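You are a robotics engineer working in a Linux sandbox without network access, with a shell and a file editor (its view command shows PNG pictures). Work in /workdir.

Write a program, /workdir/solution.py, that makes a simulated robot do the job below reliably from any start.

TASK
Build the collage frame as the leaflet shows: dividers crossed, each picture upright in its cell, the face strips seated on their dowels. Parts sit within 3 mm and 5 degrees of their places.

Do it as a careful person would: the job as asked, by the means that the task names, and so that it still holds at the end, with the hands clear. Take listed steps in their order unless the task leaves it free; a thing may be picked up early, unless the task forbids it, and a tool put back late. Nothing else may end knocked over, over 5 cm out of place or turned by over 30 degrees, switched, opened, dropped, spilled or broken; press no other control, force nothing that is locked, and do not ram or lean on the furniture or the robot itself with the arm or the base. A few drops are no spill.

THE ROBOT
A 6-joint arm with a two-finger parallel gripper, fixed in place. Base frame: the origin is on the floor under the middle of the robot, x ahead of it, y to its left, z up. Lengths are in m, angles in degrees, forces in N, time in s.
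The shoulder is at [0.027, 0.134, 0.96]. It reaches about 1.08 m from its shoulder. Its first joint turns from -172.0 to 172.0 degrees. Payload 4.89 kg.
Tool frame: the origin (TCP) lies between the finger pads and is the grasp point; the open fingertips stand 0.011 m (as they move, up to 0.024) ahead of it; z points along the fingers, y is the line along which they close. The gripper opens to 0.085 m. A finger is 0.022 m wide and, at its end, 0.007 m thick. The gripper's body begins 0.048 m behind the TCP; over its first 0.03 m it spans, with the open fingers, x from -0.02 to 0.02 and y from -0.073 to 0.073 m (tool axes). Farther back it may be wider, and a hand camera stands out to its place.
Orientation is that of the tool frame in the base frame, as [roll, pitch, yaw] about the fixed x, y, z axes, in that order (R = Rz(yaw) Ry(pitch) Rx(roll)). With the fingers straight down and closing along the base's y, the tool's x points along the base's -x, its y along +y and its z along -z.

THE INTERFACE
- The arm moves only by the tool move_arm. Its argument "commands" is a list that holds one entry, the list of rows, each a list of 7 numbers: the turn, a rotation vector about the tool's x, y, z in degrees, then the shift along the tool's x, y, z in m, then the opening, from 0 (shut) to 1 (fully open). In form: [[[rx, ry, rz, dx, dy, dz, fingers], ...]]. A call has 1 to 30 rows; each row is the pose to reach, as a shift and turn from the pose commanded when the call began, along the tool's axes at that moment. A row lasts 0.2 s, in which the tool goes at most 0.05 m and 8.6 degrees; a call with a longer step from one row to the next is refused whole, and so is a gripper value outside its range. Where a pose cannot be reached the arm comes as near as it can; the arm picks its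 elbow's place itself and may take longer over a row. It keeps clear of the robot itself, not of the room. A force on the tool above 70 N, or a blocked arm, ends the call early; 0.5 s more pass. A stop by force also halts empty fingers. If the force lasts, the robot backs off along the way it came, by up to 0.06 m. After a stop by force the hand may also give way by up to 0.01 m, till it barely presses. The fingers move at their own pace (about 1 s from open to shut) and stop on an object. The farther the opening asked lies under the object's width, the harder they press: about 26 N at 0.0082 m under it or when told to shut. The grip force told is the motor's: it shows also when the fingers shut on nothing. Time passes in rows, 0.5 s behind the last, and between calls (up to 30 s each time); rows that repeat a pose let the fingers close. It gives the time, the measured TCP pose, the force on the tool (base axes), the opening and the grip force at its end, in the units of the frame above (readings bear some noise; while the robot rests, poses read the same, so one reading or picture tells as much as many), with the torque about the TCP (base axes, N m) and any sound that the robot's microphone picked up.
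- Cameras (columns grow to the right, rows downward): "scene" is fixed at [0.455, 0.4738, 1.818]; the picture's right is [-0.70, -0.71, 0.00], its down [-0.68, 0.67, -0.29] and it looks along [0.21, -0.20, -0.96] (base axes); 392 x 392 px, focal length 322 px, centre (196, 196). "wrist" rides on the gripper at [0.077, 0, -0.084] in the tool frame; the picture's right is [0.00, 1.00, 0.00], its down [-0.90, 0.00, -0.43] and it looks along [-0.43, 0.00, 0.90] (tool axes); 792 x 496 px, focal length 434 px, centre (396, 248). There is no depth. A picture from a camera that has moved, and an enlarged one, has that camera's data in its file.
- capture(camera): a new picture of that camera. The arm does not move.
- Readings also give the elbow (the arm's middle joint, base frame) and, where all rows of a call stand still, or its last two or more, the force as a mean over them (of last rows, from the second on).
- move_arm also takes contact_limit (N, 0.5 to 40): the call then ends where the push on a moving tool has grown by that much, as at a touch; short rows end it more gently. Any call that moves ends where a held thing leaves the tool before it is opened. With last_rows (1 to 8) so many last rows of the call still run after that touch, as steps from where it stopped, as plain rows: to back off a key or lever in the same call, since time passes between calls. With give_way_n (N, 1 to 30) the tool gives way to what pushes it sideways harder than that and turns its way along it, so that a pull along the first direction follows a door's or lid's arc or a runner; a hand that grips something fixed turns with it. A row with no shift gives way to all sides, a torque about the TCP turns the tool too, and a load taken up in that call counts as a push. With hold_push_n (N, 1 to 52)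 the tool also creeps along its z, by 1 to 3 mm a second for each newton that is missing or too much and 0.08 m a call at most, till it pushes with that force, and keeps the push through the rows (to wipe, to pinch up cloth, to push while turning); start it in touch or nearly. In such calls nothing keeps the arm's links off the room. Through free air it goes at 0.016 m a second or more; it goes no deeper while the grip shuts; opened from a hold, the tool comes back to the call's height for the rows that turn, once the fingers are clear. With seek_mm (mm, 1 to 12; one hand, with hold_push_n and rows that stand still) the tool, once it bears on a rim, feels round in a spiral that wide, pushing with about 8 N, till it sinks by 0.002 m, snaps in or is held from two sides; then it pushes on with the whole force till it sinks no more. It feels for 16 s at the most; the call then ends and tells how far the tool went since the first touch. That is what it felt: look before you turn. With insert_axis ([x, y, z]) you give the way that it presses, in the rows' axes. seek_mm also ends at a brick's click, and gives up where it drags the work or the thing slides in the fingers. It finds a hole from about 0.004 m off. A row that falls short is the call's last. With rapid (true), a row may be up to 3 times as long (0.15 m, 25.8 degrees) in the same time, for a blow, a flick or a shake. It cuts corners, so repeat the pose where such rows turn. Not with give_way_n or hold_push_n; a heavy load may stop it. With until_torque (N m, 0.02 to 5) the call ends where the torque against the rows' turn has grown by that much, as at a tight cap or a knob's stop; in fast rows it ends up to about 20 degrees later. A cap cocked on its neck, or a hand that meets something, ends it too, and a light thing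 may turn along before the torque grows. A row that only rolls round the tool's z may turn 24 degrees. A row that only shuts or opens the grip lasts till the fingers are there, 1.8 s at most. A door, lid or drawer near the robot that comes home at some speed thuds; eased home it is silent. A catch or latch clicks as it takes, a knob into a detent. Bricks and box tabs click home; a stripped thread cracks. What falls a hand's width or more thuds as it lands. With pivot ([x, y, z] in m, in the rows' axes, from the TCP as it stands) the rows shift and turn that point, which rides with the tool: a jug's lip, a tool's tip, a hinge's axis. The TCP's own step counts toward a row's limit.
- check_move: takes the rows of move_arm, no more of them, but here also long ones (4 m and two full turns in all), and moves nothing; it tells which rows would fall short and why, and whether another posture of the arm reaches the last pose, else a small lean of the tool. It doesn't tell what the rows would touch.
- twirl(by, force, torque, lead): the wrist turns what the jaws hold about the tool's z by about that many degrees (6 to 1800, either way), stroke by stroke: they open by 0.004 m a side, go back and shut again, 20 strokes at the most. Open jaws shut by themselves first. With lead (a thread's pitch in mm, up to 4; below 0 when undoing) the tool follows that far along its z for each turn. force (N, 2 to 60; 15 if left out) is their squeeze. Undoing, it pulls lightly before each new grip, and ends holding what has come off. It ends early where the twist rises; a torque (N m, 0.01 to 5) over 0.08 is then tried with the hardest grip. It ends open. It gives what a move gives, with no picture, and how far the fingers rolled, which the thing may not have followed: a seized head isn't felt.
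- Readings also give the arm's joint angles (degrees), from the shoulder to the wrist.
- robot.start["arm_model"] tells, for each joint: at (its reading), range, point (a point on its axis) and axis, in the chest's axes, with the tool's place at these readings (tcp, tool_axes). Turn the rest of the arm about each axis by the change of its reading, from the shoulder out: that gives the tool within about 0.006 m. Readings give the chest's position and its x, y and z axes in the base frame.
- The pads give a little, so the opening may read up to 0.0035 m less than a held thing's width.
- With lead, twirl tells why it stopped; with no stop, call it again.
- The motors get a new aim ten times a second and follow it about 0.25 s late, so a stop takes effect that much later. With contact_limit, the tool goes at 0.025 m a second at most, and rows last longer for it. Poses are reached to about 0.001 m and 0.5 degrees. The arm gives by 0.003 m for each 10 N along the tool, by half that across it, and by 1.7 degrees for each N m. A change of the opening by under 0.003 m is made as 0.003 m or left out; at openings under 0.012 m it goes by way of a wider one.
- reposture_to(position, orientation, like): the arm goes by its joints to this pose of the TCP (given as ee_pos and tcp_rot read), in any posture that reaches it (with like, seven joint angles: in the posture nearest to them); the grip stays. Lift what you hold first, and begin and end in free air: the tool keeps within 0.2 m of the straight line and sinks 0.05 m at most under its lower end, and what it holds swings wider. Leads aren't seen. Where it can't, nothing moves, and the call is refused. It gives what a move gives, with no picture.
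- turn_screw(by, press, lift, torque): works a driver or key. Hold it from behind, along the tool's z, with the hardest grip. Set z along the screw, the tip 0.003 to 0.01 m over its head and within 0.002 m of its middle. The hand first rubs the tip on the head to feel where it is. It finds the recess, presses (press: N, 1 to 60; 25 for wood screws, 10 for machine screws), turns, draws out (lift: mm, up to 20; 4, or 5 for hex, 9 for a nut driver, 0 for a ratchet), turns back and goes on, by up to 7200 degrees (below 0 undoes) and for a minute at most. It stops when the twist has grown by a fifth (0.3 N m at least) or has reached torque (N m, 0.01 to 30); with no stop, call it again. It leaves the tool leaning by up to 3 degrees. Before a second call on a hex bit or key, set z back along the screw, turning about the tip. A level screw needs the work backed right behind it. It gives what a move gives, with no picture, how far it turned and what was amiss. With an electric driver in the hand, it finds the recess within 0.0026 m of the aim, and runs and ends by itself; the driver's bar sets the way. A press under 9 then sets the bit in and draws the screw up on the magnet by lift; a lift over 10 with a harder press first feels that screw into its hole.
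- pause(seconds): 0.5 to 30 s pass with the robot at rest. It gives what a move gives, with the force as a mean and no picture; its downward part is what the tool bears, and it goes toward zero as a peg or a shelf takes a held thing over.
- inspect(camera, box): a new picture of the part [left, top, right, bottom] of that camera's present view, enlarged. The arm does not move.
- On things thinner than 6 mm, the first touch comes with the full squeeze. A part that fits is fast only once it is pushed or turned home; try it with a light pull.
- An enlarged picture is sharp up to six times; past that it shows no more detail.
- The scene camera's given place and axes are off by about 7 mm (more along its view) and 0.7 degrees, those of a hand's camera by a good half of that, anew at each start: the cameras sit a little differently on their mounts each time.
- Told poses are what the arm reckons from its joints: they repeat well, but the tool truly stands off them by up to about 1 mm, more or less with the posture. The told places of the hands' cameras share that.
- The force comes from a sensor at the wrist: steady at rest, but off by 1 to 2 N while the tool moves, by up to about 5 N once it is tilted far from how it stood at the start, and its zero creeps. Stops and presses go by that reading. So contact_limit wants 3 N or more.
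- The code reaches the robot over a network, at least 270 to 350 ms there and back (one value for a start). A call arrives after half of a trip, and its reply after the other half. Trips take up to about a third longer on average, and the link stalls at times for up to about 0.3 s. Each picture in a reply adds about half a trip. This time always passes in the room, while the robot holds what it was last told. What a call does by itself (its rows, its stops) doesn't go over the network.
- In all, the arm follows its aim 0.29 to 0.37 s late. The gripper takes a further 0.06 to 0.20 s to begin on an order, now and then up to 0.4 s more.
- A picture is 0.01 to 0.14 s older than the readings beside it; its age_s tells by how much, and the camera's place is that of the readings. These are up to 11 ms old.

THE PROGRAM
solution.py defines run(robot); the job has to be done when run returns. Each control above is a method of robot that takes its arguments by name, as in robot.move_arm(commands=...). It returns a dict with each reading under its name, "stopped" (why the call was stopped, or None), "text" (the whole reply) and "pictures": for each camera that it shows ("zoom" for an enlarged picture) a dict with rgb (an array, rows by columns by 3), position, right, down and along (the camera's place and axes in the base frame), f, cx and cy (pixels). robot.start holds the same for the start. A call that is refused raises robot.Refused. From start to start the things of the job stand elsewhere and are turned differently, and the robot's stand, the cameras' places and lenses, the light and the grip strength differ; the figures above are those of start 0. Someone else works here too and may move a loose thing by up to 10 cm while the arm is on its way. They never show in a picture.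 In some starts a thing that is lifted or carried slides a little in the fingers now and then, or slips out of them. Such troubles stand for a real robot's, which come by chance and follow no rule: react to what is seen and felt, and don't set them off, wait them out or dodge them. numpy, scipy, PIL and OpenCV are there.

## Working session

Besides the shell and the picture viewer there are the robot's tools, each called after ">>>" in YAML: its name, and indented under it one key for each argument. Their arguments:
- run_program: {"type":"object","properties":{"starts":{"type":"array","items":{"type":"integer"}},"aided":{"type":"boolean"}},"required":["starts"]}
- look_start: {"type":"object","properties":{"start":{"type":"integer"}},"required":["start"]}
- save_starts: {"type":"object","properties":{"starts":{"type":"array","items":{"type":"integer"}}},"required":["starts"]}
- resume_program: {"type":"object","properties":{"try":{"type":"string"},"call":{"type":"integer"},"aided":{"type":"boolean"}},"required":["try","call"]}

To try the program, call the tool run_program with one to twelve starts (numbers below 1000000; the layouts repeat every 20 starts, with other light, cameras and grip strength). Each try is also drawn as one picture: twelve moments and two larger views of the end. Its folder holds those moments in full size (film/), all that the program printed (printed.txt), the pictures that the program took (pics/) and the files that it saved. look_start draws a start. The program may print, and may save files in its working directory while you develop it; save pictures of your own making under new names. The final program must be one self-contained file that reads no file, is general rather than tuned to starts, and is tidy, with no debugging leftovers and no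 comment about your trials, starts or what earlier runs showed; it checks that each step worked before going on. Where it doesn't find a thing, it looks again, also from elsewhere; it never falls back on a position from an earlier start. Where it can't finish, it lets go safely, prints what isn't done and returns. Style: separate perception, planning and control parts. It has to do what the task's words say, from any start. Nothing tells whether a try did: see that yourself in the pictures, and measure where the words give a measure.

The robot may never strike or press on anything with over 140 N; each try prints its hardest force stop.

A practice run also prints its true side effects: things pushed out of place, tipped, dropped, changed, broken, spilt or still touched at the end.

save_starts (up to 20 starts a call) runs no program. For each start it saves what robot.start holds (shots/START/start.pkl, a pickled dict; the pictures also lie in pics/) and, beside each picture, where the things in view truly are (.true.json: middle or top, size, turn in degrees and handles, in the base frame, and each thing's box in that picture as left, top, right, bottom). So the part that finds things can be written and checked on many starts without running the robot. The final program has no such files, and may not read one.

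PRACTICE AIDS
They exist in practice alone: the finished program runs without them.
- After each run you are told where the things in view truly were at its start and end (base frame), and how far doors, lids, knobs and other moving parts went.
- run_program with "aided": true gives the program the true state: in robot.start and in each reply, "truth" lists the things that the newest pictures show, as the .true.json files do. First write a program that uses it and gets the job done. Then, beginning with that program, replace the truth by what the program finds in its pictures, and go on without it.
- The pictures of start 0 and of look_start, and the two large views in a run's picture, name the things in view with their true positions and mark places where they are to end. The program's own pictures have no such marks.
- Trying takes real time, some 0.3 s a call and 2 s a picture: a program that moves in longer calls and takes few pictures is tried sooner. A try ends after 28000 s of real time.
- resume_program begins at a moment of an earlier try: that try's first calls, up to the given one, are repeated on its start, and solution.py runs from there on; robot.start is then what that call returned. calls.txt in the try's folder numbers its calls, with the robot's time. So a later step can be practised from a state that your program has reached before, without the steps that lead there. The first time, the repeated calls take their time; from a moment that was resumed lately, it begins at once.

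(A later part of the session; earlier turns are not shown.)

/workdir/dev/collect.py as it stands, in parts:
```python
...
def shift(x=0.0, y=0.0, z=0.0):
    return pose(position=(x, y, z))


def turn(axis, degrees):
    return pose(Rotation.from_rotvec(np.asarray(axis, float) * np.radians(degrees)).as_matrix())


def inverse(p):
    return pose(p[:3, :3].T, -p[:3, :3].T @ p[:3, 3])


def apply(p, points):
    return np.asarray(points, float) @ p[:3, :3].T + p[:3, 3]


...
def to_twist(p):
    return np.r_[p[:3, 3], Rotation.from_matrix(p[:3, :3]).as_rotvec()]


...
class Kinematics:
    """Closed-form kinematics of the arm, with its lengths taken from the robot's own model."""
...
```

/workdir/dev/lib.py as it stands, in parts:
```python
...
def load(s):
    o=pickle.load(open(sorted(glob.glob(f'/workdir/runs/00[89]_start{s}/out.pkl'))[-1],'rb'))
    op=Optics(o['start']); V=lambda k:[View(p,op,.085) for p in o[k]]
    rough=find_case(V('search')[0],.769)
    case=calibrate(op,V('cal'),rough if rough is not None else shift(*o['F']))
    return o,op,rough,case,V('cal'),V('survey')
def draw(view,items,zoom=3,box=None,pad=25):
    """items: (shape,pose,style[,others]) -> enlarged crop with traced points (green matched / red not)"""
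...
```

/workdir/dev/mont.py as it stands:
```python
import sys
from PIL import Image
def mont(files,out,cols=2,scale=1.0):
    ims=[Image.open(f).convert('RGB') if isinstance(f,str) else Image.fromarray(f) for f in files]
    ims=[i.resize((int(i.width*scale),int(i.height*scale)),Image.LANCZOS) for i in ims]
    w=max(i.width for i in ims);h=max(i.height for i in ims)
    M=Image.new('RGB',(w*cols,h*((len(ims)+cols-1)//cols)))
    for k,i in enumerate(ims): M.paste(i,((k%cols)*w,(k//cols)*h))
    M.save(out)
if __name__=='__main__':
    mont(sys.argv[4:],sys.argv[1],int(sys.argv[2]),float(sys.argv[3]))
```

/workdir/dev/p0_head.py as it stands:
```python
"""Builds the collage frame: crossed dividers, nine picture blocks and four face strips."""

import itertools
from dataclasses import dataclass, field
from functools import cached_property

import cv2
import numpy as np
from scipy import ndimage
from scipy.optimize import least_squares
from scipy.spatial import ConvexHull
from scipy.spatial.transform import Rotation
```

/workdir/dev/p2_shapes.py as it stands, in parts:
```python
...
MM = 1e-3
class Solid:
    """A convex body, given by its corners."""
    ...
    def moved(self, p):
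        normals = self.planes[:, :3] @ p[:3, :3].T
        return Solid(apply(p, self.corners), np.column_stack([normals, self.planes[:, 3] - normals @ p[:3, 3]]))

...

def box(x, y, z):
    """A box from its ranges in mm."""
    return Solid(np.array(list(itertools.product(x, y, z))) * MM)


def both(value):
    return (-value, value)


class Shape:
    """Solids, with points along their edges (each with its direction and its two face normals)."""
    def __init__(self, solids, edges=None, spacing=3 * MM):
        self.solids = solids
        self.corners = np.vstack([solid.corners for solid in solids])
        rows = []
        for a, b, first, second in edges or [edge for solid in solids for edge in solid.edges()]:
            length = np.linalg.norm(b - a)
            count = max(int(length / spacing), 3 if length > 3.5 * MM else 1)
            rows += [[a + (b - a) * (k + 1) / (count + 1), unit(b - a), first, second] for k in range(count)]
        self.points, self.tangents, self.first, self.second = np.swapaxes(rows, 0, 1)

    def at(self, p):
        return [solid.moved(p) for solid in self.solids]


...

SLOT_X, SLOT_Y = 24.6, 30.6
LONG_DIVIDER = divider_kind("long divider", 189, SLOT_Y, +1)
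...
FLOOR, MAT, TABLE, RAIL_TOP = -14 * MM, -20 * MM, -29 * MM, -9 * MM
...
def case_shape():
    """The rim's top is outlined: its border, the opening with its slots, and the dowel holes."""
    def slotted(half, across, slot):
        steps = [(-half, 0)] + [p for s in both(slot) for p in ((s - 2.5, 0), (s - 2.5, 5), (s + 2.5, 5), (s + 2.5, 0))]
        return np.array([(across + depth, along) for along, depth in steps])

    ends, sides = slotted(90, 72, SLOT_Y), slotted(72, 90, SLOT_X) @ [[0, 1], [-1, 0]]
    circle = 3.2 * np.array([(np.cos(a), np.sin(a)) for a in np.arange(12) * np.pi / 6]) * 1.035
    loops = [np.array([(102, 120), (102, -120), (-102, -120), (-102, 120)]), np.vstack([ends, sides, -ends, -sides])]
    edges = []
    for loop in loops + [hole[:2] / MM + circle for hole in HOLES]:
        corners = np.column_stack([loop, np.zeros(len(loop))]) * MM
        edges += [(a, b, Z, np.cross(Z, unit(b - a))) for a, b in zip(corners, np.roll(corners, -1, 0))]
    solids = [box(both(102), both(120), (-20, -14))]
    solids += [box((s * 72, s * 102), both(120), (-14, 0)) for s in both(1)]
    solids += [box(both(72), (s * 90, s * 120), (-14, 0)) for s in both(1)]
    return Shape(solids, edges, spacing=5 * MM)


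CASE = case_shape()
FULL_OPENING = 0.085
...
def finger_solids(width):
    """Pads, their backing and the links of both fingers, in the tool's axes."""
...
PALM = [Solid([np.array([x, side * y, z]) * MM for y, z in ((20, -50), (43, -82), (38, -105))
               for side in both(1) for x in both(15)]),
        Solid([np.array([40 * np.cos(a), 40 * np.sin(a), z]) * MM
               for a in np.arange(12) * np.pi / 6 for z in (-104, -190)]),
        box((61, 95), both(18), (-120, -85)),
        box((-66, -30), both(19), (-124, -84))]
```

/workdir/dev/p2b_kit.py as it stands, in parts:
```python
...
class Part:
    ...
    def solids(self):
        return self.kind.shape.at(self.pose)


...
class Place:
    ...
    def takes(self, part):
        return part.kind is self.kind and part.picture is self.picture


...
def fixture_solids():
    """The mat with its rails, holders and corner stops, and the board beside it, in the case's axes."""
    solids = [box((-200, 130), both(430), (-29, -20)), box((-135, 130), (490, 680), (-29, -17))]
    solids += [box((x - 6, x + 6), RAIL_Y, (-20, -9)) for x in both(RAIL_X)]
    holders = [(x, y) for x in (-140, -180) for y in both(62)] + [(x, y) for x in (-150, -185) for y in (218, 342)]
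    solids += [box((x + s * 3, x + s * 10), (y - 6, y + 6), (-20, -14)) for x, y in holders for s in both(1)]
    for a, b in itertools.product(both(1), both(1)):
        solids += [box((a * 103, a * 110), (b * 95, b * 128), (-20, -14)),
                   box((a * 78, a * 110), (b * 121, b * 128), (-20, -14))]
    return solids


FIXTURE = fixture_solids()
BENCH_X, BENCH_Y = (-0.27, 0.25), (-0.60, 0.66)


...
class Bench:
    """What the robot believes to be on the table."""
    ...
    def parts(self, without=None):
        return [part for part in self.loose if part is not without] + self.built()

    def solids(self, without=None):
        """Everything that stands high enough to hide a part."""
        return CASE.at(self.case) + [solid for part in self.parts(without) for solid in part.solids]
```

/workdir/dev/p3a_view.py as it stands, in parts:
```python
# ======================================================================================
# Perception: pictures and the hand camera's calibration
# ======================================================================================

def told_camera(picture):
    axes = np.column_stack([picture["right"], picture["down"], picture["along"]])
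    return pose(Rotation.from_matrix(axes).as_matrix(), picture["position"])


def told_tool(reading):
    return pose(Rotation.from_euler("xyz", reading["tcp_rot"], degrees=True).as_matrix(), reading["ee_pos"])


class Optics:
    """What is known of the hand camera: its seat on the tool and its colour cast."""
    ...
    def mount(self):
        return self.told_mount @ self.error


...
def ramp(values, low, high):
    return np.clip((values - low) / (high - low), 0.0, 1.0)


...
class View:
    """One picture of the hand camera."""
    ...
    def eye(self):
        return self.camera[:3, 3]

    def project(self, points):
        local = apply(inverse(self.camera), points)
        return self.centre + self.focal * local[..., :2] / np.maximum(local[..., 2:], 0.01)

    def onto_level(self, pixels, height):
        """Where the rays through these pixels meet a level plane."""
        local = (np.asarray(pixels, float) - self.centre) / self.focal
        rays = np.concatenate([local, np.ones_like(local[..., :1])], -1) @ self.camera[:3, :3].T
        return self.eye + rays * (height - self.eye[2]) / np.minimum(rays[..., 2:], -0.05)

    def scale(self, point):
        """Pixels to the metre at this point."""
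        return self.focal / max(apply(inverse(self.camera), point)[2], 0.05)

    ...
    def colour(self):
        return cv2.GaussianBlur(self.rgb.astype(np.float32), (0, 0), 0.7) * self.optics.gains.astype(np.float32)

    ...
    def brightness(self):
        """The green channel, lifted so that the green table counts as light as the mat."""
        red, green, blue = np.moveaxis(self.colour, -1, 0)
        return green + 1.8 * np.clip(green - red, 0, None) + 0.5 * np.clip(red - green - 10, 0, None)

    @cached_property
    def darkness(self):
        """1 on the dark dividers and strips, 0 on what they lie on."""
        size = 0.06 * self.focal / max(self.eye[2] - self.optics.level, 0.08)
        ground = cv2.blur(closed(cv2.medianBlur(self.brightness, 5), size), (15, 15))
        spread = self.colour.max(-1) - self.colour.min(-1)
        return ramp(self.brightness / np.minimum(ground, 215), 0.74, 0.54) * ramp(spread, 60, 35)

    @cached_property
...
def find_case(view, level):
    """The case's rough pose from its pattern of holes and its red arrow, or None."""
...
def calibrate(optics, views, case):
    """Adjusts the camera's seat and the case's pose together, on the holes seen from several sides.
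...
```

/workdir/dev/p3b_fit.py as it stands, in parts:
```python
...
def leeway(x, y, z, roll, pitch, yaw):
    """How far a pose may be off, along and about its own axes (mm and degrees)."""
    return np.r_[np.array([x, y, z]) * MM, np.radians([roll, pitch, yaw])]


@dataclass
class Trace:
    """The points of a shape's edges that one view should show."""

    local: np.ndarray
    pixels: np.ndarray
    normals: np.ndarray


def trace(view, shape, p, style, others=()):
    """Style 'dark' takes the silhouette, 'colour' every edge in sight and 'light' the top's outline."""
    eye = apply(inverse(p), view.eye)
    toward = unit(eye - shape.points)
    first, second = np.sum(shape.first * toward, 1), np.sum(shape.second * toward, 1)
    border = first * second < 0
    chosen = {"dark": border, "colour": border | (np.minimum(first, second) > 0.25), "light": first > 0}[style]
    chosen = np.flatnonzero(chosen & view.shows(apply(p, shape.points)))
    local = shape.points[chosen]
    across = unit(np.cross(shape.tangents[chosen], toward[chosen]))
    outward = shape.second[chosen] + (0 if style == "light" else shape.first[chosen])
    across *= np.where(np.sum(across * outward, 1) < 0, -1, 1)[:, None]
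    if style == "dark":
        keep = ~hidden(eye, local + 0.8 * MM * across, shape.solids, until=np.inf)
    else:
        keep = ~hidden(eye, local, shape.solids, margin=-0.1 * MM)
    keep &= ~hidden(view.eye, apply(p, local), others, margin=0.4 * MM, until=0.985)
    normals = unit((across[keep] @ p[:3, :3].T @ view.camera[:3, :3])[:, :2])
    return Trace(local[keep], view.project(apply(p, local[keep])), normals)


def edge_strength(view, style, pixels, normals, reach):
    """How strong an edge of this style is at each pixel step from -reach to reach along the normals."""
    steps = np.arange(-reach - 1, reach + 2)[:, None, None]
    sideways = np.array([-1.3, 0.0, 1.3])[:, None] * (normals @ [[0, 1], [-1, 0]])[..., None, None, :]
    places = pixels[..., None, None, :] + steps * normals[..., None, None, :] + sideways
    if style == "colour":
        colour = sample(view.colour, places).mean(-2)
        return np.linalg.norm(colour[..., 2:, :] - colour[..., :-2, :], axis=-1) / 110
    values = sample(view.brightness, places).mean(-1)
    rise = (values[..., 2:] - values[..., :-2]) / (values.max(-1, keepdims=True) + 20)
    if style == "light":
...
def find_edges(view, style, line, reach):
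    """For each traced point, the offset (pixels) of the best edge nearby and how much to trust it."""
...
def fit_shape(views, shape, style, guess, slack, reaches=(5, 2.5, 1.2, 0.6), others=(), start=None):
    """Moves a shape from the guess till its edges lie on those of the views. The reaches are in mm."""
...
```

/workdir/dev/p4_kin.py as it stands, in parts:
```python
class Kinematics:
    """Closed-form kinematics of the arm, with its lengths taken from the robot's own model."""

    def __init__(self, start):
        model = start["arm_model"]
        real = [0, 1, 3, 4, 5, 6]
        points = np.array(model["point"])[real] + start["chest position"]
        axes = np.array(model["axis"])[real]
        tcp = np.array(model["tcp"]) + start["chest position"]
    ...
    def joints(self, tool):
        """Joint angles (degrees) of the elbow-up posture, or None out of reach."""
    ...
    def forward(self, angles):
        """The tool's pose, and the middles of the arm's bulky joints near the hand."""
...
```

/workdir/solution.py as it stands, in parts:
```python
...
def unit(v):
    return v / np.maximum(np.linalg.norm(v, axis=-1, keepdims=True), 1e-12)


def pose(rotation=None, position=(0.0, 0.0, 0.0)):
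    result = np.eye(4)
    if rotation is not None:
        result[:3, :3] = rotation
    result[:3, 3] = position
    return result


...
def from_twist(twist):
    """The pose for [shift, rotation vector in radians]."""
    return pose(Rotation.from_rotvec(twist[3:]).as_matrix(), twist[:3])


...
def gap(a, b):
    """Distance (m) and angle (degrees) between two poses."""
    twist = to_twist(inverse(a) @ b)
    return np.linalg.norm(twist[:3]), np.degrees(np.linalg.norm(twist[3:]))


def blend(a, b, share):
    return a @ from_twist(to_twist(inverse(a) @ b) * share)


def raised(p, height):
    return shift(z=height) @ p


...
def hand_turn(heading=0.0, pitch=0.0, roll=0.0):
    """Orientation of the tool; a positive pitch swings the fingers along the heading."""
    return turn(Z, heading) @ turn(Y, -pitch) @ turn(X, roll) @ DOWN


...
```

View /workdir/v/a.png

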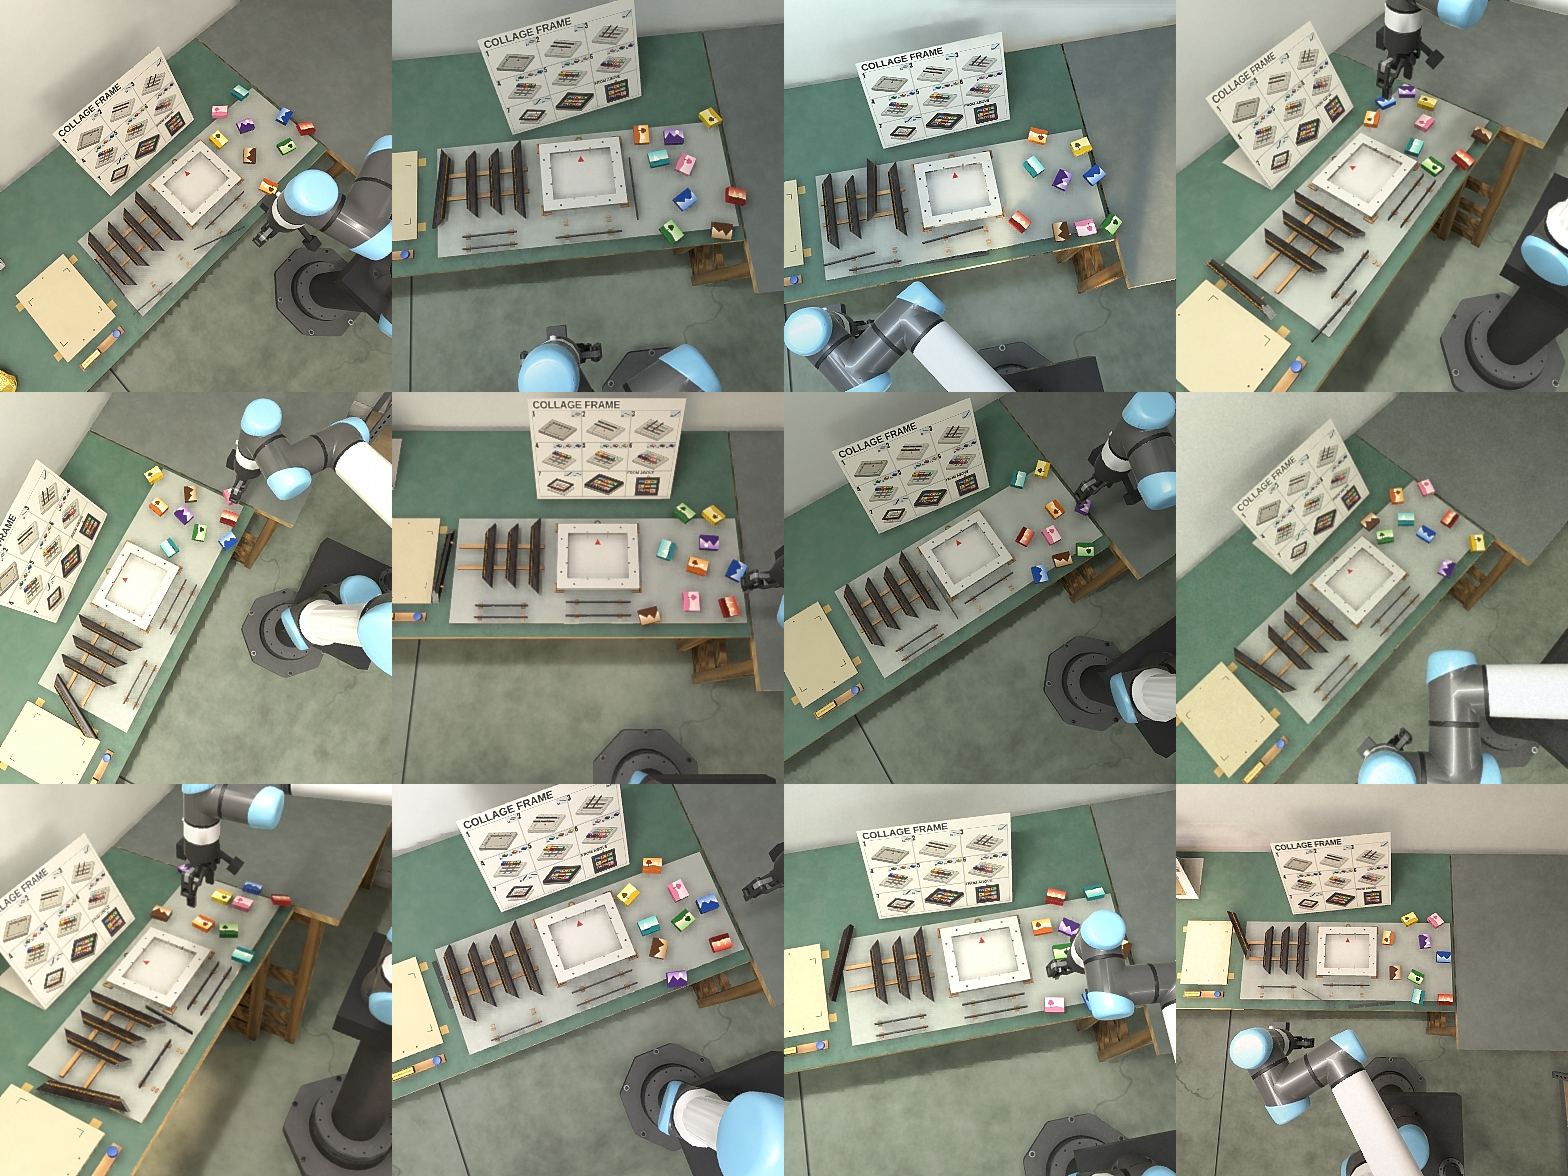

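```bash
cd /workdir; cat > /tmp/a.py <<'E'
exec(open('/workdir/dev/lib.py').read())
import json
for s,px in ((5,[(135,5),(291,5),(279,107),(145,106)]),(15,[(72,29),(226,28),(229,117),(96,134)]),(1,[(86,38),(243,-1),(249,95),(121,134)]),(2,[(72,62),(219,33),(227,118),(100,148)])):
    st=pickle.load(open(f'shots/{s}/start.pkl','rb')); P=st['pictures']['scene']; C=told_camera(P)
    T=json.load(open(f'shots/{s}/pics/000_scene.true.json'))
    k=min([t for t in T if t['name']=='long face strip' and t['yaw']==0],key=lambda t:t['centre'][1]); F=np.array([k['centre'][0],k['centre'][1]-.188,.769])
    def pts(x):
        M=shift(x[0],x[1],.74)@turn(Z,x[2])@turn(Y,x[3]); return apply(M,[(0,x[4]/2,x[5]),(0,-x[4]/2,x[5]),(0,-x[4]/2,0),(0,x[4]/2,0)])
    def f(x):
        l=apply(inverse(C),pts(x)); return (l[:,:2]/l[:,2:]*P['f']+196-px).ravel()
    r=least_squares(f,[F[0]+.2,F[1],0,25,.4,.3]); print(s,r.x,r.fun.round(1),(pts(r.x)-F).round(3).tolist())
for s in range(20):
    st=pickle.load(open(f'shots/{s}/start.pkl','rb')); print(s,st['ee_pos'],st['tcp_rot'],st['joint angles'] if 'joint angles' in st else list(st))
E
python3 /tmp/a.py
```

```text
Traceback (most recent call last):
  File "/tmp/a.py", line 6, in <module>
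    k=min([t for t in T if t['name']=='long face strip' and t['yaw']==0],key=lambda t:t['centre'][1]); F=np.array([k['centre'][0],k['centre'][1]-.188,.769])
                           ~^^^^^^^^
TypeError: string indices must be integers, not 'str'
```

```bash
cd /workdir; sed -i "s#T=json.load(open(f'shots/{s}/pics/000_scene.true.json'))#T=json.load(open(f'shots/{s}/pics/000_scene.true.json'))['things']#" /tmp/a.py; python3 /tmp/a.py | cut -c1-220
```

```text
5 [ 0.9834  0.1978 -0.1531 38.0927  0.4335  0.2977] [ 0.8  0.1  0.5 -0.1 -0.6 -0.6 -0.9  0.6] [[0.403, 0.196, 0.205], [0.402, -0.237, 0.205], [0.218, -0.237, -0.029], [0.219, 0.197, -0.029]]
15 [ 0.9289  0.3654 -7.0744 31.5497  0.4125  0.319 ] [ 1.3  4.6  1.5 -4.8 -1.8  3.9 -1.4 -3.7] [[0.355, 0.282, 0.243], [0.304, -0.128, 0.243], [0.138, -0.107, -0.029], [0.189, 0.302, -0.029]]
1 [ 0.9985  0.2097 11.6497 30.946   0.4209  0.2982] [ 0.6  1.1 -0.3 -1.2  0.3  1.2 -0.7 -1.1] [[0.291, 0.229, 0.227], [0.376, -0.183, 0.227], [0.226, -0.214, -0.029], [0.141, 0.198, -0.029]]
2 [ 0.8954  0.0687  2.5499 31.733   0.4206  0.295 ] [ 0.3  0.8 -0.1 -0.9  0.1  0.9 -0.3 -0.8] [[0.326, 0.218, 0.222], [0.345, -0.202, 0.222], [0.19, -0.209, -0.029], [0.171, 0.211, -0.029]]
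0 [0.4316, 0.2301, 1.0419] [-180.0, 0.0, 180.0] [13.9, -8.7, 0.0, 112.9, 104.2, 90.0, 13.9]
1 [0.3634, 0.2946, 1.0482] [179.9, 0.1, -179.9] [25.7, -11.1, 0.0, 113.9, 102.9, 90.0, 25.6]
2 [0.3332, 0.3618, 1.078] [180.0, -0.1, -179.9] [35.7, -7.3, 0.0, 106.3, 98.9, 90.0, 35.7]
3 [0.5601, 0.0227, 1.0728] [180.0, 0.0, -180.0] [-12.9, -0.5, 0.0, 100.8, 100.3, 90.0, -12.9]
4 [0.474, -0.1353, 1.0169] [-179.9, 0.0, -179.8] [-36.0, -7.9, 0.0, 116.0, 108.2, 90.0, -36.1]
5 [0.5908, -0.1505, 1.0211] [180.0, 0.0, 180.0] [-29.9, 8.3, 0.0, 99.2, 107.5, 90.0, -30.0]
6 [0.5818, -0.0461, 1.059] [-179.9, 0.0, -179.9] [-19.8, 3.1, 0.0, 99.2, 102.3, 90.1, -19.9]
7 [0.3681, 0.4454, 1.0382] [-180.0, 0.0, -179.9] [40.9, 6.2, 0.0, 98.9, 105.1, 90.0, 40.9]
8 [0.4972, 0.3515, 1.0977] [180.0, 0.0, 180.0] [25.0, 7.5, 0.0, 88.6, 96.0, 90.0, 25.0]
9 [0.5695, 0.1765, 1.0643] [180.0, 0.0, -180.0] [4.7, 5.1, 0.0, 96.2, 101.4, 90.0, 4.7]
10 [0.5317, 0.1787, 1.0987] [179.9, 0.1, 180.0] [5.3, -0.5, 0.0, 97.0, 96.6, 90.0, 5.4]
11 [0.5467, 0.1229, 1.0904] [-180.0, 0.0, -179.9] [-1.3, -0.6, 0.0, 98.4, 97.7, 90.0, -1.4]
12 [0.5467, -0.2212, 1.0565] [180.0, 0.0, -179.9] [-39.0, 4.7, 0.0, 97.8, 102.6, 90.0, -39.0]
13 [0.4108, -0.2059, 1.041] [-179.9, -0.1, 180.0] [-49.6, -13.2, 0.0, 116.6, 103.4, 90.1, -49.5]
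14 [0.5124, 0.2272, 1.0107] [-180.0, 0.0, 180.0] [11.3, 2.6, 0.0, 107.1, 109.7, 90.0, 11.3]
15 [0.5864, 0.0906, 1.081] [-180.0, 0.0, -180.0] [-4.8, 4.0, 0.0, 94.9, 98.9, 90.0, -4.8]
16 [0.4294, -0.1248, 1.0973] [180.0, 0.0, -180.0] [-38.8, -17.1, 0.0, 111.1, 94.0, 90.0, -38.8]
17 [0.3929, -0.1955, 1.0605] [-179.9, -0.1, 179.9] [-50.7, -17.1, 0.0, 116.4, 99.4, 90.1, -50.5]
18 [0.3615, 0.3442, 1.0557] [-180.0, 0.0, -180.0] [31.8, -6.1, 0.0, 108.6, 102.5, 90.0, 31.7]
19 [0.6389, -0.0889, 0.9991] [-180.0, 0.0, -180.0] [-22.0, 13.8, 0.0, 95.8, 109.6, 90.0, -22.0]
```

```bash
cd /workdir
cat > /tmp/a.py <<'E'
exec(open('/workdir/dev/lib.py').read())
ims=[]
for s in range(10):
    o,op,rough,case,cal,sv=load(s)
    if s==0: print(Kinematics(o['start']).limits, list(o['start']))
    r=[]
    for v in cal:
        f=fit_shape([v],CASE,'light',case@shift(.001,.001,0),leeway(2,2,1.5,.3,.3,1),(3,1.5,.8,.5))
        t=to_twist(inverse(case)@f.pose); r.append(np.r_[t[:3]*1e3,np.degrees(t[5]),f.quality])
    print(s,np.mean(r,0).round(2),np.std(r,0).round(2))
    if s in(1,6): ims+=[draw(cal[0],[(CASE,case,'light')],2,pad=8)]
mont(ims,'v/a.png',2,1)
E
python3 /tmp/a.py
```

```text
[[-166.  166.]
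 [ -91.  108.]
 [  14.  160.]
 [ -62.  269.]
 [-166.  166.]
 [-171.  171.]] ['stopped', 'text', 'time_s', 'ee_pos', 'tcp_rot', 'force', 'torque', 'gripper_width', 'finger_force', 'joint angles', 'elbow', 'chest position', 'chest axes', 'truth', 'pictures', 'arm_model']
0 [ 0.03 -0.02 -0.08 -0.    1.  ] [0.07 0.09 0.08 0.   0.  ]
1 [ 0.03 -0.02 -0.05  0.01  1.  ] [0.1  0.07 0.13 0.01 0.  ]
2 [ 0.11 -0.01 -0.05  0.01  0.99] [0.14 0.04 0.1  0.01 0.01]
3 [ 0.02 -0.02 -0.03  0.01  1.  ] [0.04 0.05 0.11 0.02 0.  ]
4 [ 0.02  0.03 -0.03  0.    1.  ] [0.1  0.07 0.1  0.01 0.  ]
5 [ 0.04  0.01 -0.07 -0.01  1.  ] [0.03 0.07 0.14 0.01 0.  ]
6 [ 0.03 -0.01 -0.09 -0.01  1.  ] [0.08 0.06 0.1  0.01 0.  ]
7 [ 0.04 -0.02 -0.02 -0.    1.  ] [0.13 0.11 0.15 0.01 0.  ]
8 [ 0.03 -0.03 -0.09  0.    1.  ] [0.06 0.08 0.13 0.01 0.  ]
9 [ 0.05 -0.03 -0.1  -0.01  1.  ] [0.1  0.08 0.12 0.02 0.  ]
```

View /workdir/v/a.png

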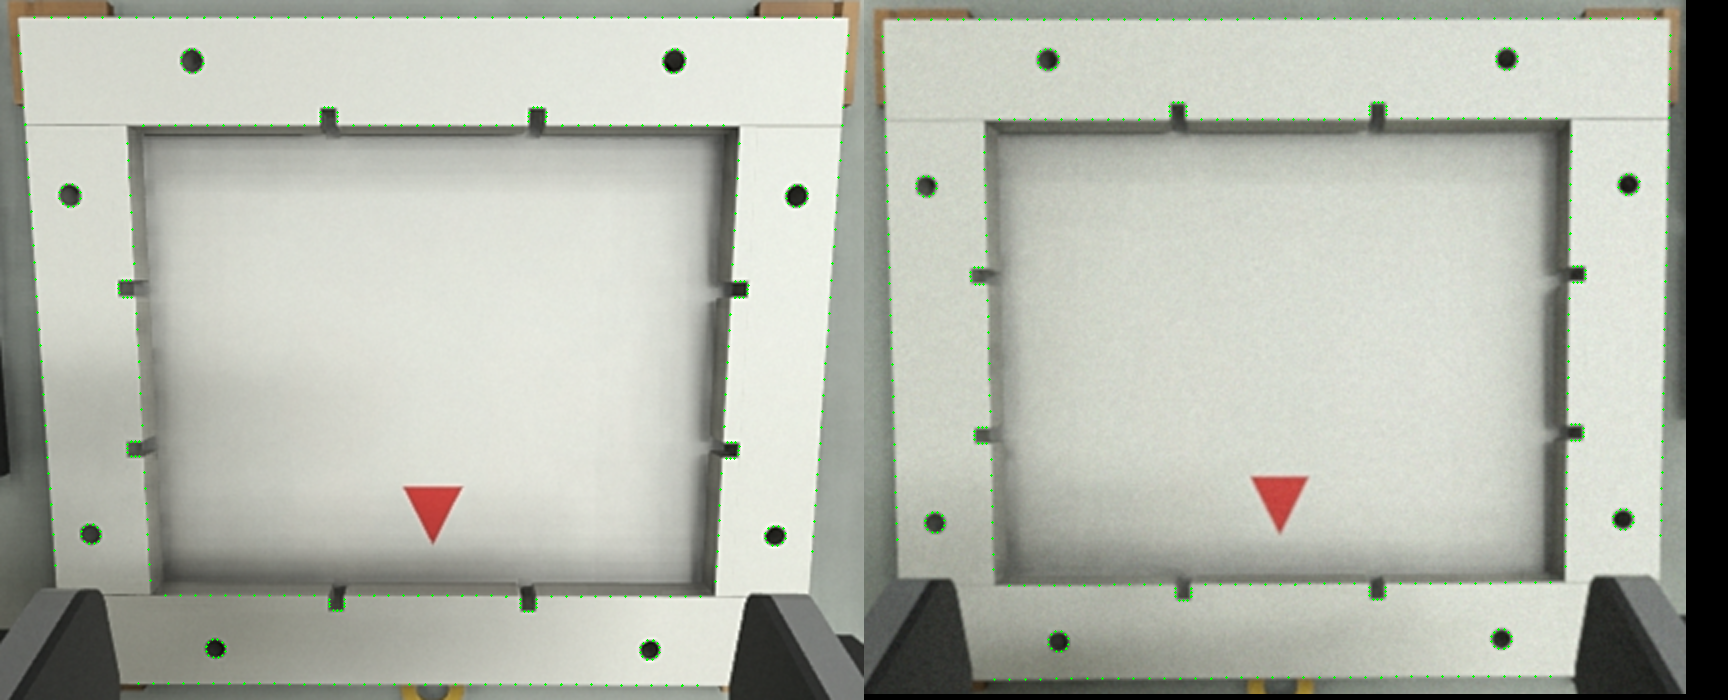

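```bash
cd /workdir; cat > /tmp/a.py <<'E'
exec(open('/workdir/dev/lib.py').read())
import collections
R=collections.defaultdict(list)
for s in range(10):
    o,op,rough,case,cal,sv=load(s)
    for v in cal:
        p=fit_shape([v],CASE,'light',case,leeway(2,2,1.5,.3,.3,1),(1.5,.8,.5)).pose
        line=trace(v,CASE,p,'light'); off,w=find_edges(v,'light',line,3)
        P=apply(inverse(p),v.onto_level(line.pixels+off[:,None]*line.normals,p[2,3]))*1e3; L=line.local*1e3
        for l,q,ww in zip(np.abs(L),np.abs(P),w):
            if ww<.8: continue
            if 73<l[0]<76.5 and 27<l[1]<34: R['y side',round(l[1],1)].append(q[1])
            elif 91<l[1]<94.5 and 21<l[0]<28: R['x side',round(l[0],1)].append(q[0])
            elif round(l[0],1) in (72,77,102): R['x',round(l[0],1)].append(q[0])
            elif round(l[1],1) in (90,95,120): R['y',round(l[1],1)].append(q[1])
            else:
                h=np.abs(HOLES[:,:2])*1e3; k=np.linalg.norm(h-l[:2],axis=1).argmin(); R['hole r',0].append(np.linalg.norm(q[:2]-h[k]))
for k in sorted(R): print(k,len(R[k]),np.median(R[k]).round(2),np.std(R[k]).round(2))
E
python3 /tmp/a.py
```

```text
('hole r', 0) 4122 3.11 0.15
('x', np.float64(72.0)) 3256 72.03 0.11
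('x', np.float64(77.0)) 600 76.98 0.09
('x', np.float64(102.0)) 3918 102.03 0.18
('x side', np.float64(22.1)) 597 22.36 0.13
('x side', np.float64(27.1)) 598 27.0 0.14
('y', np.float64(90.0)) 2317 90.01 0.11
('y', np.float64(95.0)) 597 94.98 0.12
('y', np.float64(120.0)) 3133 119.94 0.14
('y side', np.float64(28.1)) 600 28.32 0.12
('y side', np.float64(33.1)) 600 33.02 0.12
```

```bash
cd /workdir/dev; python3 - <<'E'
import re
def sub(f,a,b,n=1):
    s=open(f).read(); assert a in s,(f,a); open(f,'w').write(s.replace(a,b) if n==0 else s.replace(a,b,n))
sub('p0_head.py','from functools import cached_property','from functools import cached_property, lru_cache')
sub('p2_shapes.py','SLOT_X, SLOT_Y = 24.6, 30.6','SLOT_X, SLOT_Y = 24.67, 30.67')
sub('p2_shapes.py','((s - 2.5, 0), (s - 2.5, 5), (s + 2.5, 5), (s + 2.5, 0))','((s - 2.4, 0), (s - 2.4, 5), (s + 2.4, 5), (s + 2.4, 0))')
sub('p2_shapes.py','circle = 3.2 * np.array([(np.cos(a), np.sin(a)) for a in np.arange(12) * np.pi / 6]) * 1.035','circle = 3.25 * np.array([(np.cos(a), np.sin(a)) for a in np.arange(12) * np.pi / 6])')
sub('p2_shapes.py','''def box(x, y, z):''','''class Obstacles:
    """Solids to keep clear of."""

    def __init__(self, solids):
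        self.solids = solids
        self.low = np.array([solid.corners.min(0) for solid in solids])
        self.high = np.array([solid.corners.max(0) for solid in solids])

    def clearance(self, points, enough=0.01):
        """The least distance from any of the points, up to enough; below 0 if one lies inside."""
        low, high, least = self.low - enough, self.high + enough, enough
        for k in np.flatnonzero(np.all((low < points.max(0)) & (high > points.min(0)), 1)):
            near, planes = points[np.all((points > low[k]) & (points < high[k]), 1)], self.solids[k].planes
            if len(near):
                least = min(least, (near @ planes[:, :3].T + planes[:, 3]).max(1).min())
        return least


def box(x, y, z):''')
sub('p2_shapes.py','''        self.points, self.tangents, self.first, self.second = np.swapaxes(rows, 0, 1)
''','''        self.points, self.tangents, self.first, self.second = np.swapaxes(rows, 0, 1)
        self.outline = np.vstack([self.points, self.corners])
''')
sub('p2b_kit.py','''    solids = [box((-200, 130), both(430), (-29, -20)), box((-135, 130), (490, 680), (-29, -17))]
''','''    solids = [box((-200, 130), both(430), (-40, -20)), box((-135, 130), (490, 680), (-40, -17)),
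              box((-198, -168), (495, 665), (-40, -5)), box((-245, 600), (-900, 1200), (-200, -29))]
''')
sub('p2b_kit.py','"""The mat with its rails, holders and corner stops, and the board beside it, in the case\'s axes."""','"""The table, the mat with its rails, holders and corner stops, and what lies beside it, in the case\'s axes."""')
sub('p2b_kit.py','''BENCH_X, BENCH_Y = (-0.27, 0.25), (-0.60, 0.66)
''','''BENCH_X, BENCH_Y = (-0.25, 0.25), (-0.60, 0.66)


def leaning_card(foot, y):
    return Solid(np.array([(x, side, z) for side in y for x, z in ((foot, -29), (foot + 150, 240), (600, 240), (600, -29))]) * MM)


# The room that the leaflet, and the card beside it, may take up behind the mat.
CARDS = [leaning_card(140, (-250, 310)), leaning_card(170, (520, 1000))]
''')
sub('p2b_kit.py','''        return CASE.at(self.case) + [solid for part in self.parts(without) for solid in part.solids]
''','''        return CASE.at(self.case) + [solid for part in self.parts(without) for solid in part.solids]

    def supports(self, without=None):
        return Obstacles([solid.moved(self.case) for solid in FIXTURE] + self.solids(without))

    def obstacles(self, without=None):
        return Obstacles([solid.moved(self.case) for solid in FIXTURE + CARDS] + self.solids(without))

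    def missing(self):
        """The open places for which no loose part is known."""
        spare, places = list(self.loose), []
        for place in self.places:
            part = next((part for part in spare if place.takes(part)), None)
            if part and not place.filled:
                spare.remove(part)
            elif not place.filled:
                places.append(place)
        return places
''')
sub('p3a_view.py','''        spread = self.colour.max(-1) - self.colour.min(-1)
        return ramp(self.brightness / np.minimum(ground, 215), 0.74, 0.54) * ramp(spread, 60, 35)
''','''        red, green, blue = np.moveaxis(self.colour, -1, 0)
        tint = np.maximum.reduce([1.6 * (green - red), red - blue, blue - red]) / (self.colour.max(-1) + 15)
        return ramp(self.brightness / np.minimum(ground, 215), 0.74, 0.54) * ramp(tint, 0.4, 0.22)
''')
# fit: ends + pivot
sub('p3b_fit.py','''    local: np.ndarray
    pixels''','''    local: np.ndarray
    ends: np.ndarray    # -1 or +1 on the shape's two ends, else 0
    pixels''')
sub('p3b_fit.py','''    return Trace(local[keep], view.project(apply(p, local[keep])), normals)''','''    ends = np.sign(local[:, 0]) * (np.abs(shape.tangents[chosen, 0]) < 0.9) * (np.abs(local[:, 0]) > 0.68 * shape.corners[:, 0].max())
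    return Trace(local[keep], ends[keep], view.project(apply(p, local[keep])), normals)''')
s=open('p3b_fit.py').read()
s=s[:s.index('@dataclass\nclass Fit:')]+'''@dataclass
class Fit:
    pose: np.ndarray
    hits: np.ndarray    # for each point of its edges that should be seen: whether the picture has an edge there
    ends: np.ndarray

    @property
    def matched(self):
        return self.hits.sum()

    @property
    def quality(self):
        """The share of the edges that were found; each end counts as much as if it were long."""
        ends = [(self.hits[self.ends == end].sum() + 1.5) / (np.sum(self.ends == end) + 2) for end in both(1)]
        return self.matched / max(len(self.hits), 20) * (0.5 + 0.25 * min(ends) + 0.125 * sum(ends))


def fit_shape(views, shape, style, guess, slack, reaches=(5, 2.5, 1.2, 0.6), others=(), about=np.eye(4)):
    """Moves a shape from the guess till its edges lie on those of the views.

    The reaches are in mm; the slack counts in the axes 'about', which are given in the shape's."""
    p = guess
    for reach in reaches:
        rows, columns = [np.zeros((0, 6))], [np.zeros((4, 0))]
        for view in views:
            line = trace(view, shape, p, style, others)
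            if not len(line.local):
                continue
            radius = int(np.clip(np.ceil(reach * MM * view.scale(p[:3, 3])), 2, 40))
            to_camera, arms = inverse(view.camera) @ p @ about, apply(inverse(about), line.local)
            seen = apply(to_camera, arms)
            slope = np.column_stack([line.normals, -np.sum(line.normals * seen[:, :2], 1) / seen[:, 2]])
            slope = (slope * view.focal / seen[:, 2:]) @ to_camera[:3, :3]
            rows.append(np.hstack([slope, np.cross(arms, slope)]))
            columns.append([*find_edges(view, style, line, radius), np.full(len(arms), radius), line.ends])
        rows, (offsets, trust, radii, ends) = np.vstack(rows), np.hstack(columns)
        step, drift = np.zeros(6), to_twist(inverse(guess @ about) @ p @ about)
        for tightness in (0.8, 0.5, 0.3, 0.2, 0.2):
            weights = 0.25 * trust / (1 + ((offsets - rows @ step) / np.maximum(tightness * radii, 0.5)) ** 2) ** 2
            step = np.linalg.solve((rows.T * weights) @ rows + np.diag(slack ** -2),
                                   (rows.T * weights) @ offsets - drift / slack ** 2)
        p = p @ about @ from_twist(step) @ inverse(about)
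    return Fit(p, trust * ramp(np.abs(offsets - rows @ step), 1.8, 0.7), ends)
'''
open('p3b_fit.py','w').write(s)
sub('p4_kin.py','class Kinematics:','''# ======================================================================================
# Planning: reach, clearance, viewpoints and routes
# ======================================================================================

class Kinematics:''')
E
cat > p4b_route.py <<'E'
@lru_cache(maxsize=None)
def hand_outline(millimetres):
    """Points along the hand's edges at this opening, in the tool's axes."""
    return np.vstack([Shape(finger_solids(millimetres * MM)).outline, Shape(PALM, spacing=12 * MM).outline])


def hand_points(width, held=None):
    points = hand_outline(int(round(width / MM)))
    return points if held is None else np.vstack([points, apply(held.pose, held.kind.shape.outline)])


WRIST_BALL = 0.06 * unit(np.array([d for d in itertools.product((-1, 0, 1), repeat=3) if any(d)]))
SIGHT_TILT = 15.5       # degrees between the fingers and the middle of the camera's unobstructed field
TRAVEL_HEIGHT = 0.028   # of the lowest point of hand and load, above the case's rim


class Planner:
    """Finds poses and routes that the arm can reach without touching anything."""

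    def __init__(self, start, optics, bench):
        self.kinematics, self.optics, self.bench = Kinematics(start), optics, bench

    def room(self, tool, points, obstacles, enough=0.01):
        """The clearance of these points of the tool, and of the wrist; -1 out of reach."""
        angles = self.kinematics.joints(tool)
        if angles is None:
            return -1.0
        wrist = (self.kinematics.forward(angles)[1][:, None] + WRIST_BALL).reshape(-1, 3)
        return min(obstacles.clearance(apply(tool, points), enough), obstacles.clearance(wrist, enough))

    def viewpoint(self, point, distance, heading, tilt):
        """A free pose that looks at the point, as nearly as may be from the side asked for."""
        obstacles, hand = self.bench.obstacles(), hand_points(FULL_OPENING)
        changes = itertools.product(range(-180, 180, 15), range(-12, 49, 6), (0, 0.04, 0.08))
        for swing, lean, back in sorted(changes, key=lambda c: abs(c[0]) / 4 + abs(c[1]) + 300 * c[2]):
            tool = hand_turn(heading + swing, tilt + lean - SIGHT_TILT)
            sight = self.optics.mount[:3, 3] + (distance + back) * turn(Y, -SIGHT_TILT)[:3, 2]
            tool[:3, 3] = point - tool[:3, :3] @ sight
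            if self.room(tool, hand, obstacles, 0.03) >= 0.03 and self.kinematics.joints(shift(0.01) @ tool) is not None:
                return tool
        return None

    def aloft(self, tool, points):
        """The pose straight above, at which it is safe to travel."""
        return raised(tool, max(self.bench.case[2, 3] + TRAVEL_HEIGHT - apply(tool, points)[:, 2].min(), 0.0))

    def sweep(self, a, b):
        """Poses along a straight line, turning the way that the joints allow; None if out of reach."""
        first, last = self.kinematics.joints(a), self.kinematics.joints(b)
        if first is None or last is None:
            return None
        for count in range(int(gap(a, b)[0] / 0.035) + 1, 200):
            path = [pose(self.kinematics.forward(first + (last - first) * share)[0][:3, :3], blend(a, b, share)[:3, 3])
                    for share in np.linspace(0, 1, count + 1)]
            if max(gap(p, q)[1] for p, q in zip(path, path[1:])) < 7.5:
                return path[1:]
        return None

    def route(self, start, goal, points):
        """Poses that lead up, across and down to the goal; None if there is no way."""
        obstacles, up, over = self.bench.obstacles(), self.aloft(start, points), self.aloft(goal, points)
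        middle = self.sweep(up, over)
        if middle is None:
            return None
        middle = middle[(len(middle) - 1) // 2]
        for back, rise in ((0, 0), (0, 0.03), (0.08, 0), (0.08, 0.04), (0.16, 0.03), (0.16, 0.1), (0.05, 0.2)):
            via = self.aloft(shift(-back, 0, rise) @ middle, points)
            legs = [self.sweep(up, via), self.sweep(via, over)] if back or rise else [self.sweep(up, over)]
            if all(legs) and all(self.room(tool, points, obstacles, 0.004) >= 0.004 for leg in legs for tool in leg):
                return straight(start, up, 0.015) + sum(legs, []) + straight(over, goal, 0.02)
        return None


def straight(a, b, step):
    """Poses from a (left out) to b, this far apart."""
    distance, angle = gap(a, b)
    count = int(np.ceil(max(distance / step, angle / 6) - 1e-3))
    return [blend(a, b, (k + 1) / count) for k in range(count)]


E
cat > p5_arm.py <<'E'
# ======================================================================================
# Control: the arm
# ======================================================================================

class Mishap(Exception):
    """A step did not go as planned; it is worth looking again and trying anew."""


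class Arm:
    """Moves the tool to poses in the base frame. Each call starts out from the latest reading."""

    def __init__(self, robot):
        self.robot, self.opening = robot, FULL_OPENING
        self.note(robot.start)

    def note(self, reply):
        self.tool, self.width, self.force = told_tool(reply), reply["gripper_width"], np.array(reply["force"])

    def follow(self, path, **options):
        """Runs through the poses. Returns why it was stopped, or None."""
        origin = self.tool
        for first in range(0, len(path), 30):
            twists = [to_twist(inverse(origin) @ tool) for tool in path[first:first + 30]]
            rows = [np.r_[np.degrees(t[3:]), t[:3], self.opening / FULL_OPENING].tolist() for t in twists]
            reply = self.robot.move_arm(commands=[rows], **options)
            self.note(reply)
            if reply["stopped"]:
                return reply["stopped"]
            origin = path[first:first + 30][-1]
        return None

    def move(self, goal, step=0.015):
        return self.follow(straight(self.tool, goal, step) + [goal])

    def feel(self, goal, limit=5.0, step=0.004):
        """Goes straight to the goal unless it touches something. Returns whether it was stopped."""
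        return self.follow(straight(self.tool, goal, step) + [goal], contact_limit=limit) is not None

    def settle(self, goal, within=0.2 * MM):
        """Corrects the pose till the reading agrees with the goal."""
        for _ in range(7):
            error = goal[:3, 3] - self.tool[:3, 3]
            if np.hypot(*error[:2]) < within and abs(error[2]) < 0.7 * MM and gap(self.tool, goal)[1] < 500 * within:
                return
            self.move(goal)

    def set_opening(self, width):
        self.opening = float(np.clip(width, 0.0, FULL_OPENING))
        self.follow([self.tool] * (3 + int(abs(self.width - self.opening) / 0.015)))

    def picture(self):
        return self.robot.capture(camera="wrist")["pictures"]["wrist"]


E
cat > build.py <<'E'
#!/usr/bin/env python3
import glob,sys
src=''.join(open(f).read() for f in sorted(glob.glob('/workdir/dev/p[0-9]*.py'))).rstrip()+'\n'
for extra in sys.argv[1:]: src+='\n\n'+open('/workdir/dev/'+extra).read()
open('/workdir/solution.py','w').write(src); compile(src,'solution.py','exec'); print(len(src.splitlines()),'lines')
E
cat > p6_job.py <<'E'
# ======================================================================================
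# Control: looking about
# ======================================================================================

BENCH_GUESS = shift(0.72, 0.17, 0.769)      # only tells where to look first
SEARCH = [(0.04, 0.0), (0.04, 0.25), (0.04, -0.25), (-0.12, 0.12), (-0.12, -0.12), (0.04, 0.5), (0.04, -0.5)]
CALIBRATION = [(0.27, 0, 10), (0.25, 90, 20), (0.25, 160, 0), (0.23, 0, 32), (0.25, -100, 15)]
SURVEY = ([(-0.13, y, 0, 5) for y in (-0.38, -0.14, 0.14, 0.40)] + [(0.07, y, 0, 12) for y in (0.45, 0.22, -0.20, -0.40)]
          + [(x, y, heading, 15) for x, y, heading in ((-0.10, -0.42, -80), (0.0, -0.25, -80), (-0.12, -0.08, -80),
                                                       (-0.12, 0.12, 80), (0.0, 0.28, 80), (-0.10, 0.42, 80), (0.0, 0.52, 70))])


class Scout:
    """Carries the hand camera about and keeps the picture of the bench up to date."""

    def __init__(self, robot):
        self.arm, self.optics, self.bench = Arm(robot), Optics(robot.start), Bench(BENCH_GUESS)
        self.planner = Planner(robot.start, self.optics, self.bench)
        self.held = None    # the part in the hand, with its pose in the tool's axes

    def travel(self, goal):
        points = hand_points(max(self.arm.width, self.arm.opening), self.held)
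        path = self.planner.route(self.arm.tool, goal, points)
        if path is None:
            raise Mishap("found no free way for the arm")
        stopped = self.arm.follow(path + [goal])
        if stopped:
            raise Mishap(f"the arm was stopped on its way ({stopped})")

    def look(self):
        return View(self.arm.picture(), self.optics, self.arm.width)

    def look_at(self, sights):
        """Views of (point, distance, heading, tilt), as far as they can be reached."""
        views = []
        for sight in sights:
            tool = self.planner.viewpoint(*sight)
            if tool is not None and self.planner.route(self.arm.tool, tool, hand_points(self.arm.opening)):
                self.travel(tool)
                views.append(self.look())
        return views

    def locate_case(self):
        """Finds the case and calibrates the hand camera on it."""
        for distance, (x, y) in itertools.product((0.5, 0.42), SEARCH):
            self.bench.case = BENCH_GUESS
            for view in self.look_at([(BENCH_GUESS[:3, 3] + (x, y, 0), distance, 0, 12)]):
                rough = find_case(view, BENCH_GUESS[2, 3])
                if rough is not None:
                    self.bench.case = rough
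                    views = self.look_at([(rough[:3, 3], *sight) for sight in CALIBRATION])
                    case = calibrate(self.optics, views, rough)
                    if case is not None:
                        self.bench.case = case
                        return views
        raise Mishap("the frame's case was not found")

    def survey(self, swing=0):
        sights = [(apply(self.bench.case, (x, y, MAT)), 0.35, heading + swing, tilt) for x, y, heading, tilt in SURVEY]
        return self.look_at(sights)


E
cat > d_collect.py <<'E'
import pickle
def run(robot):
    sc=Scout(robot); pics=[]; truth=[]
    def picture():
        r=robot.capture(camera='wrist'); pics.append(r['pictures']['wrist']); truth.extend(r.get('truth',[])); return pics[-1]
    sc.arm.picture=picture
    cal=sc.locate_case(); n=len(pics); sv=sc.survey()
    print(len(cal),len(sv),sc.bench.case[:3,3].round(4))
    pickle.dump({'start':robot.start,'search':pics[:n-len(cal)][-1:],'cal':pics[n-len(cal):n],'survey':pics[n:],'truth':truth},open('out.pkl','wb'))
E
python3 build.py d_collect.py
```

```text
1212 lines
```

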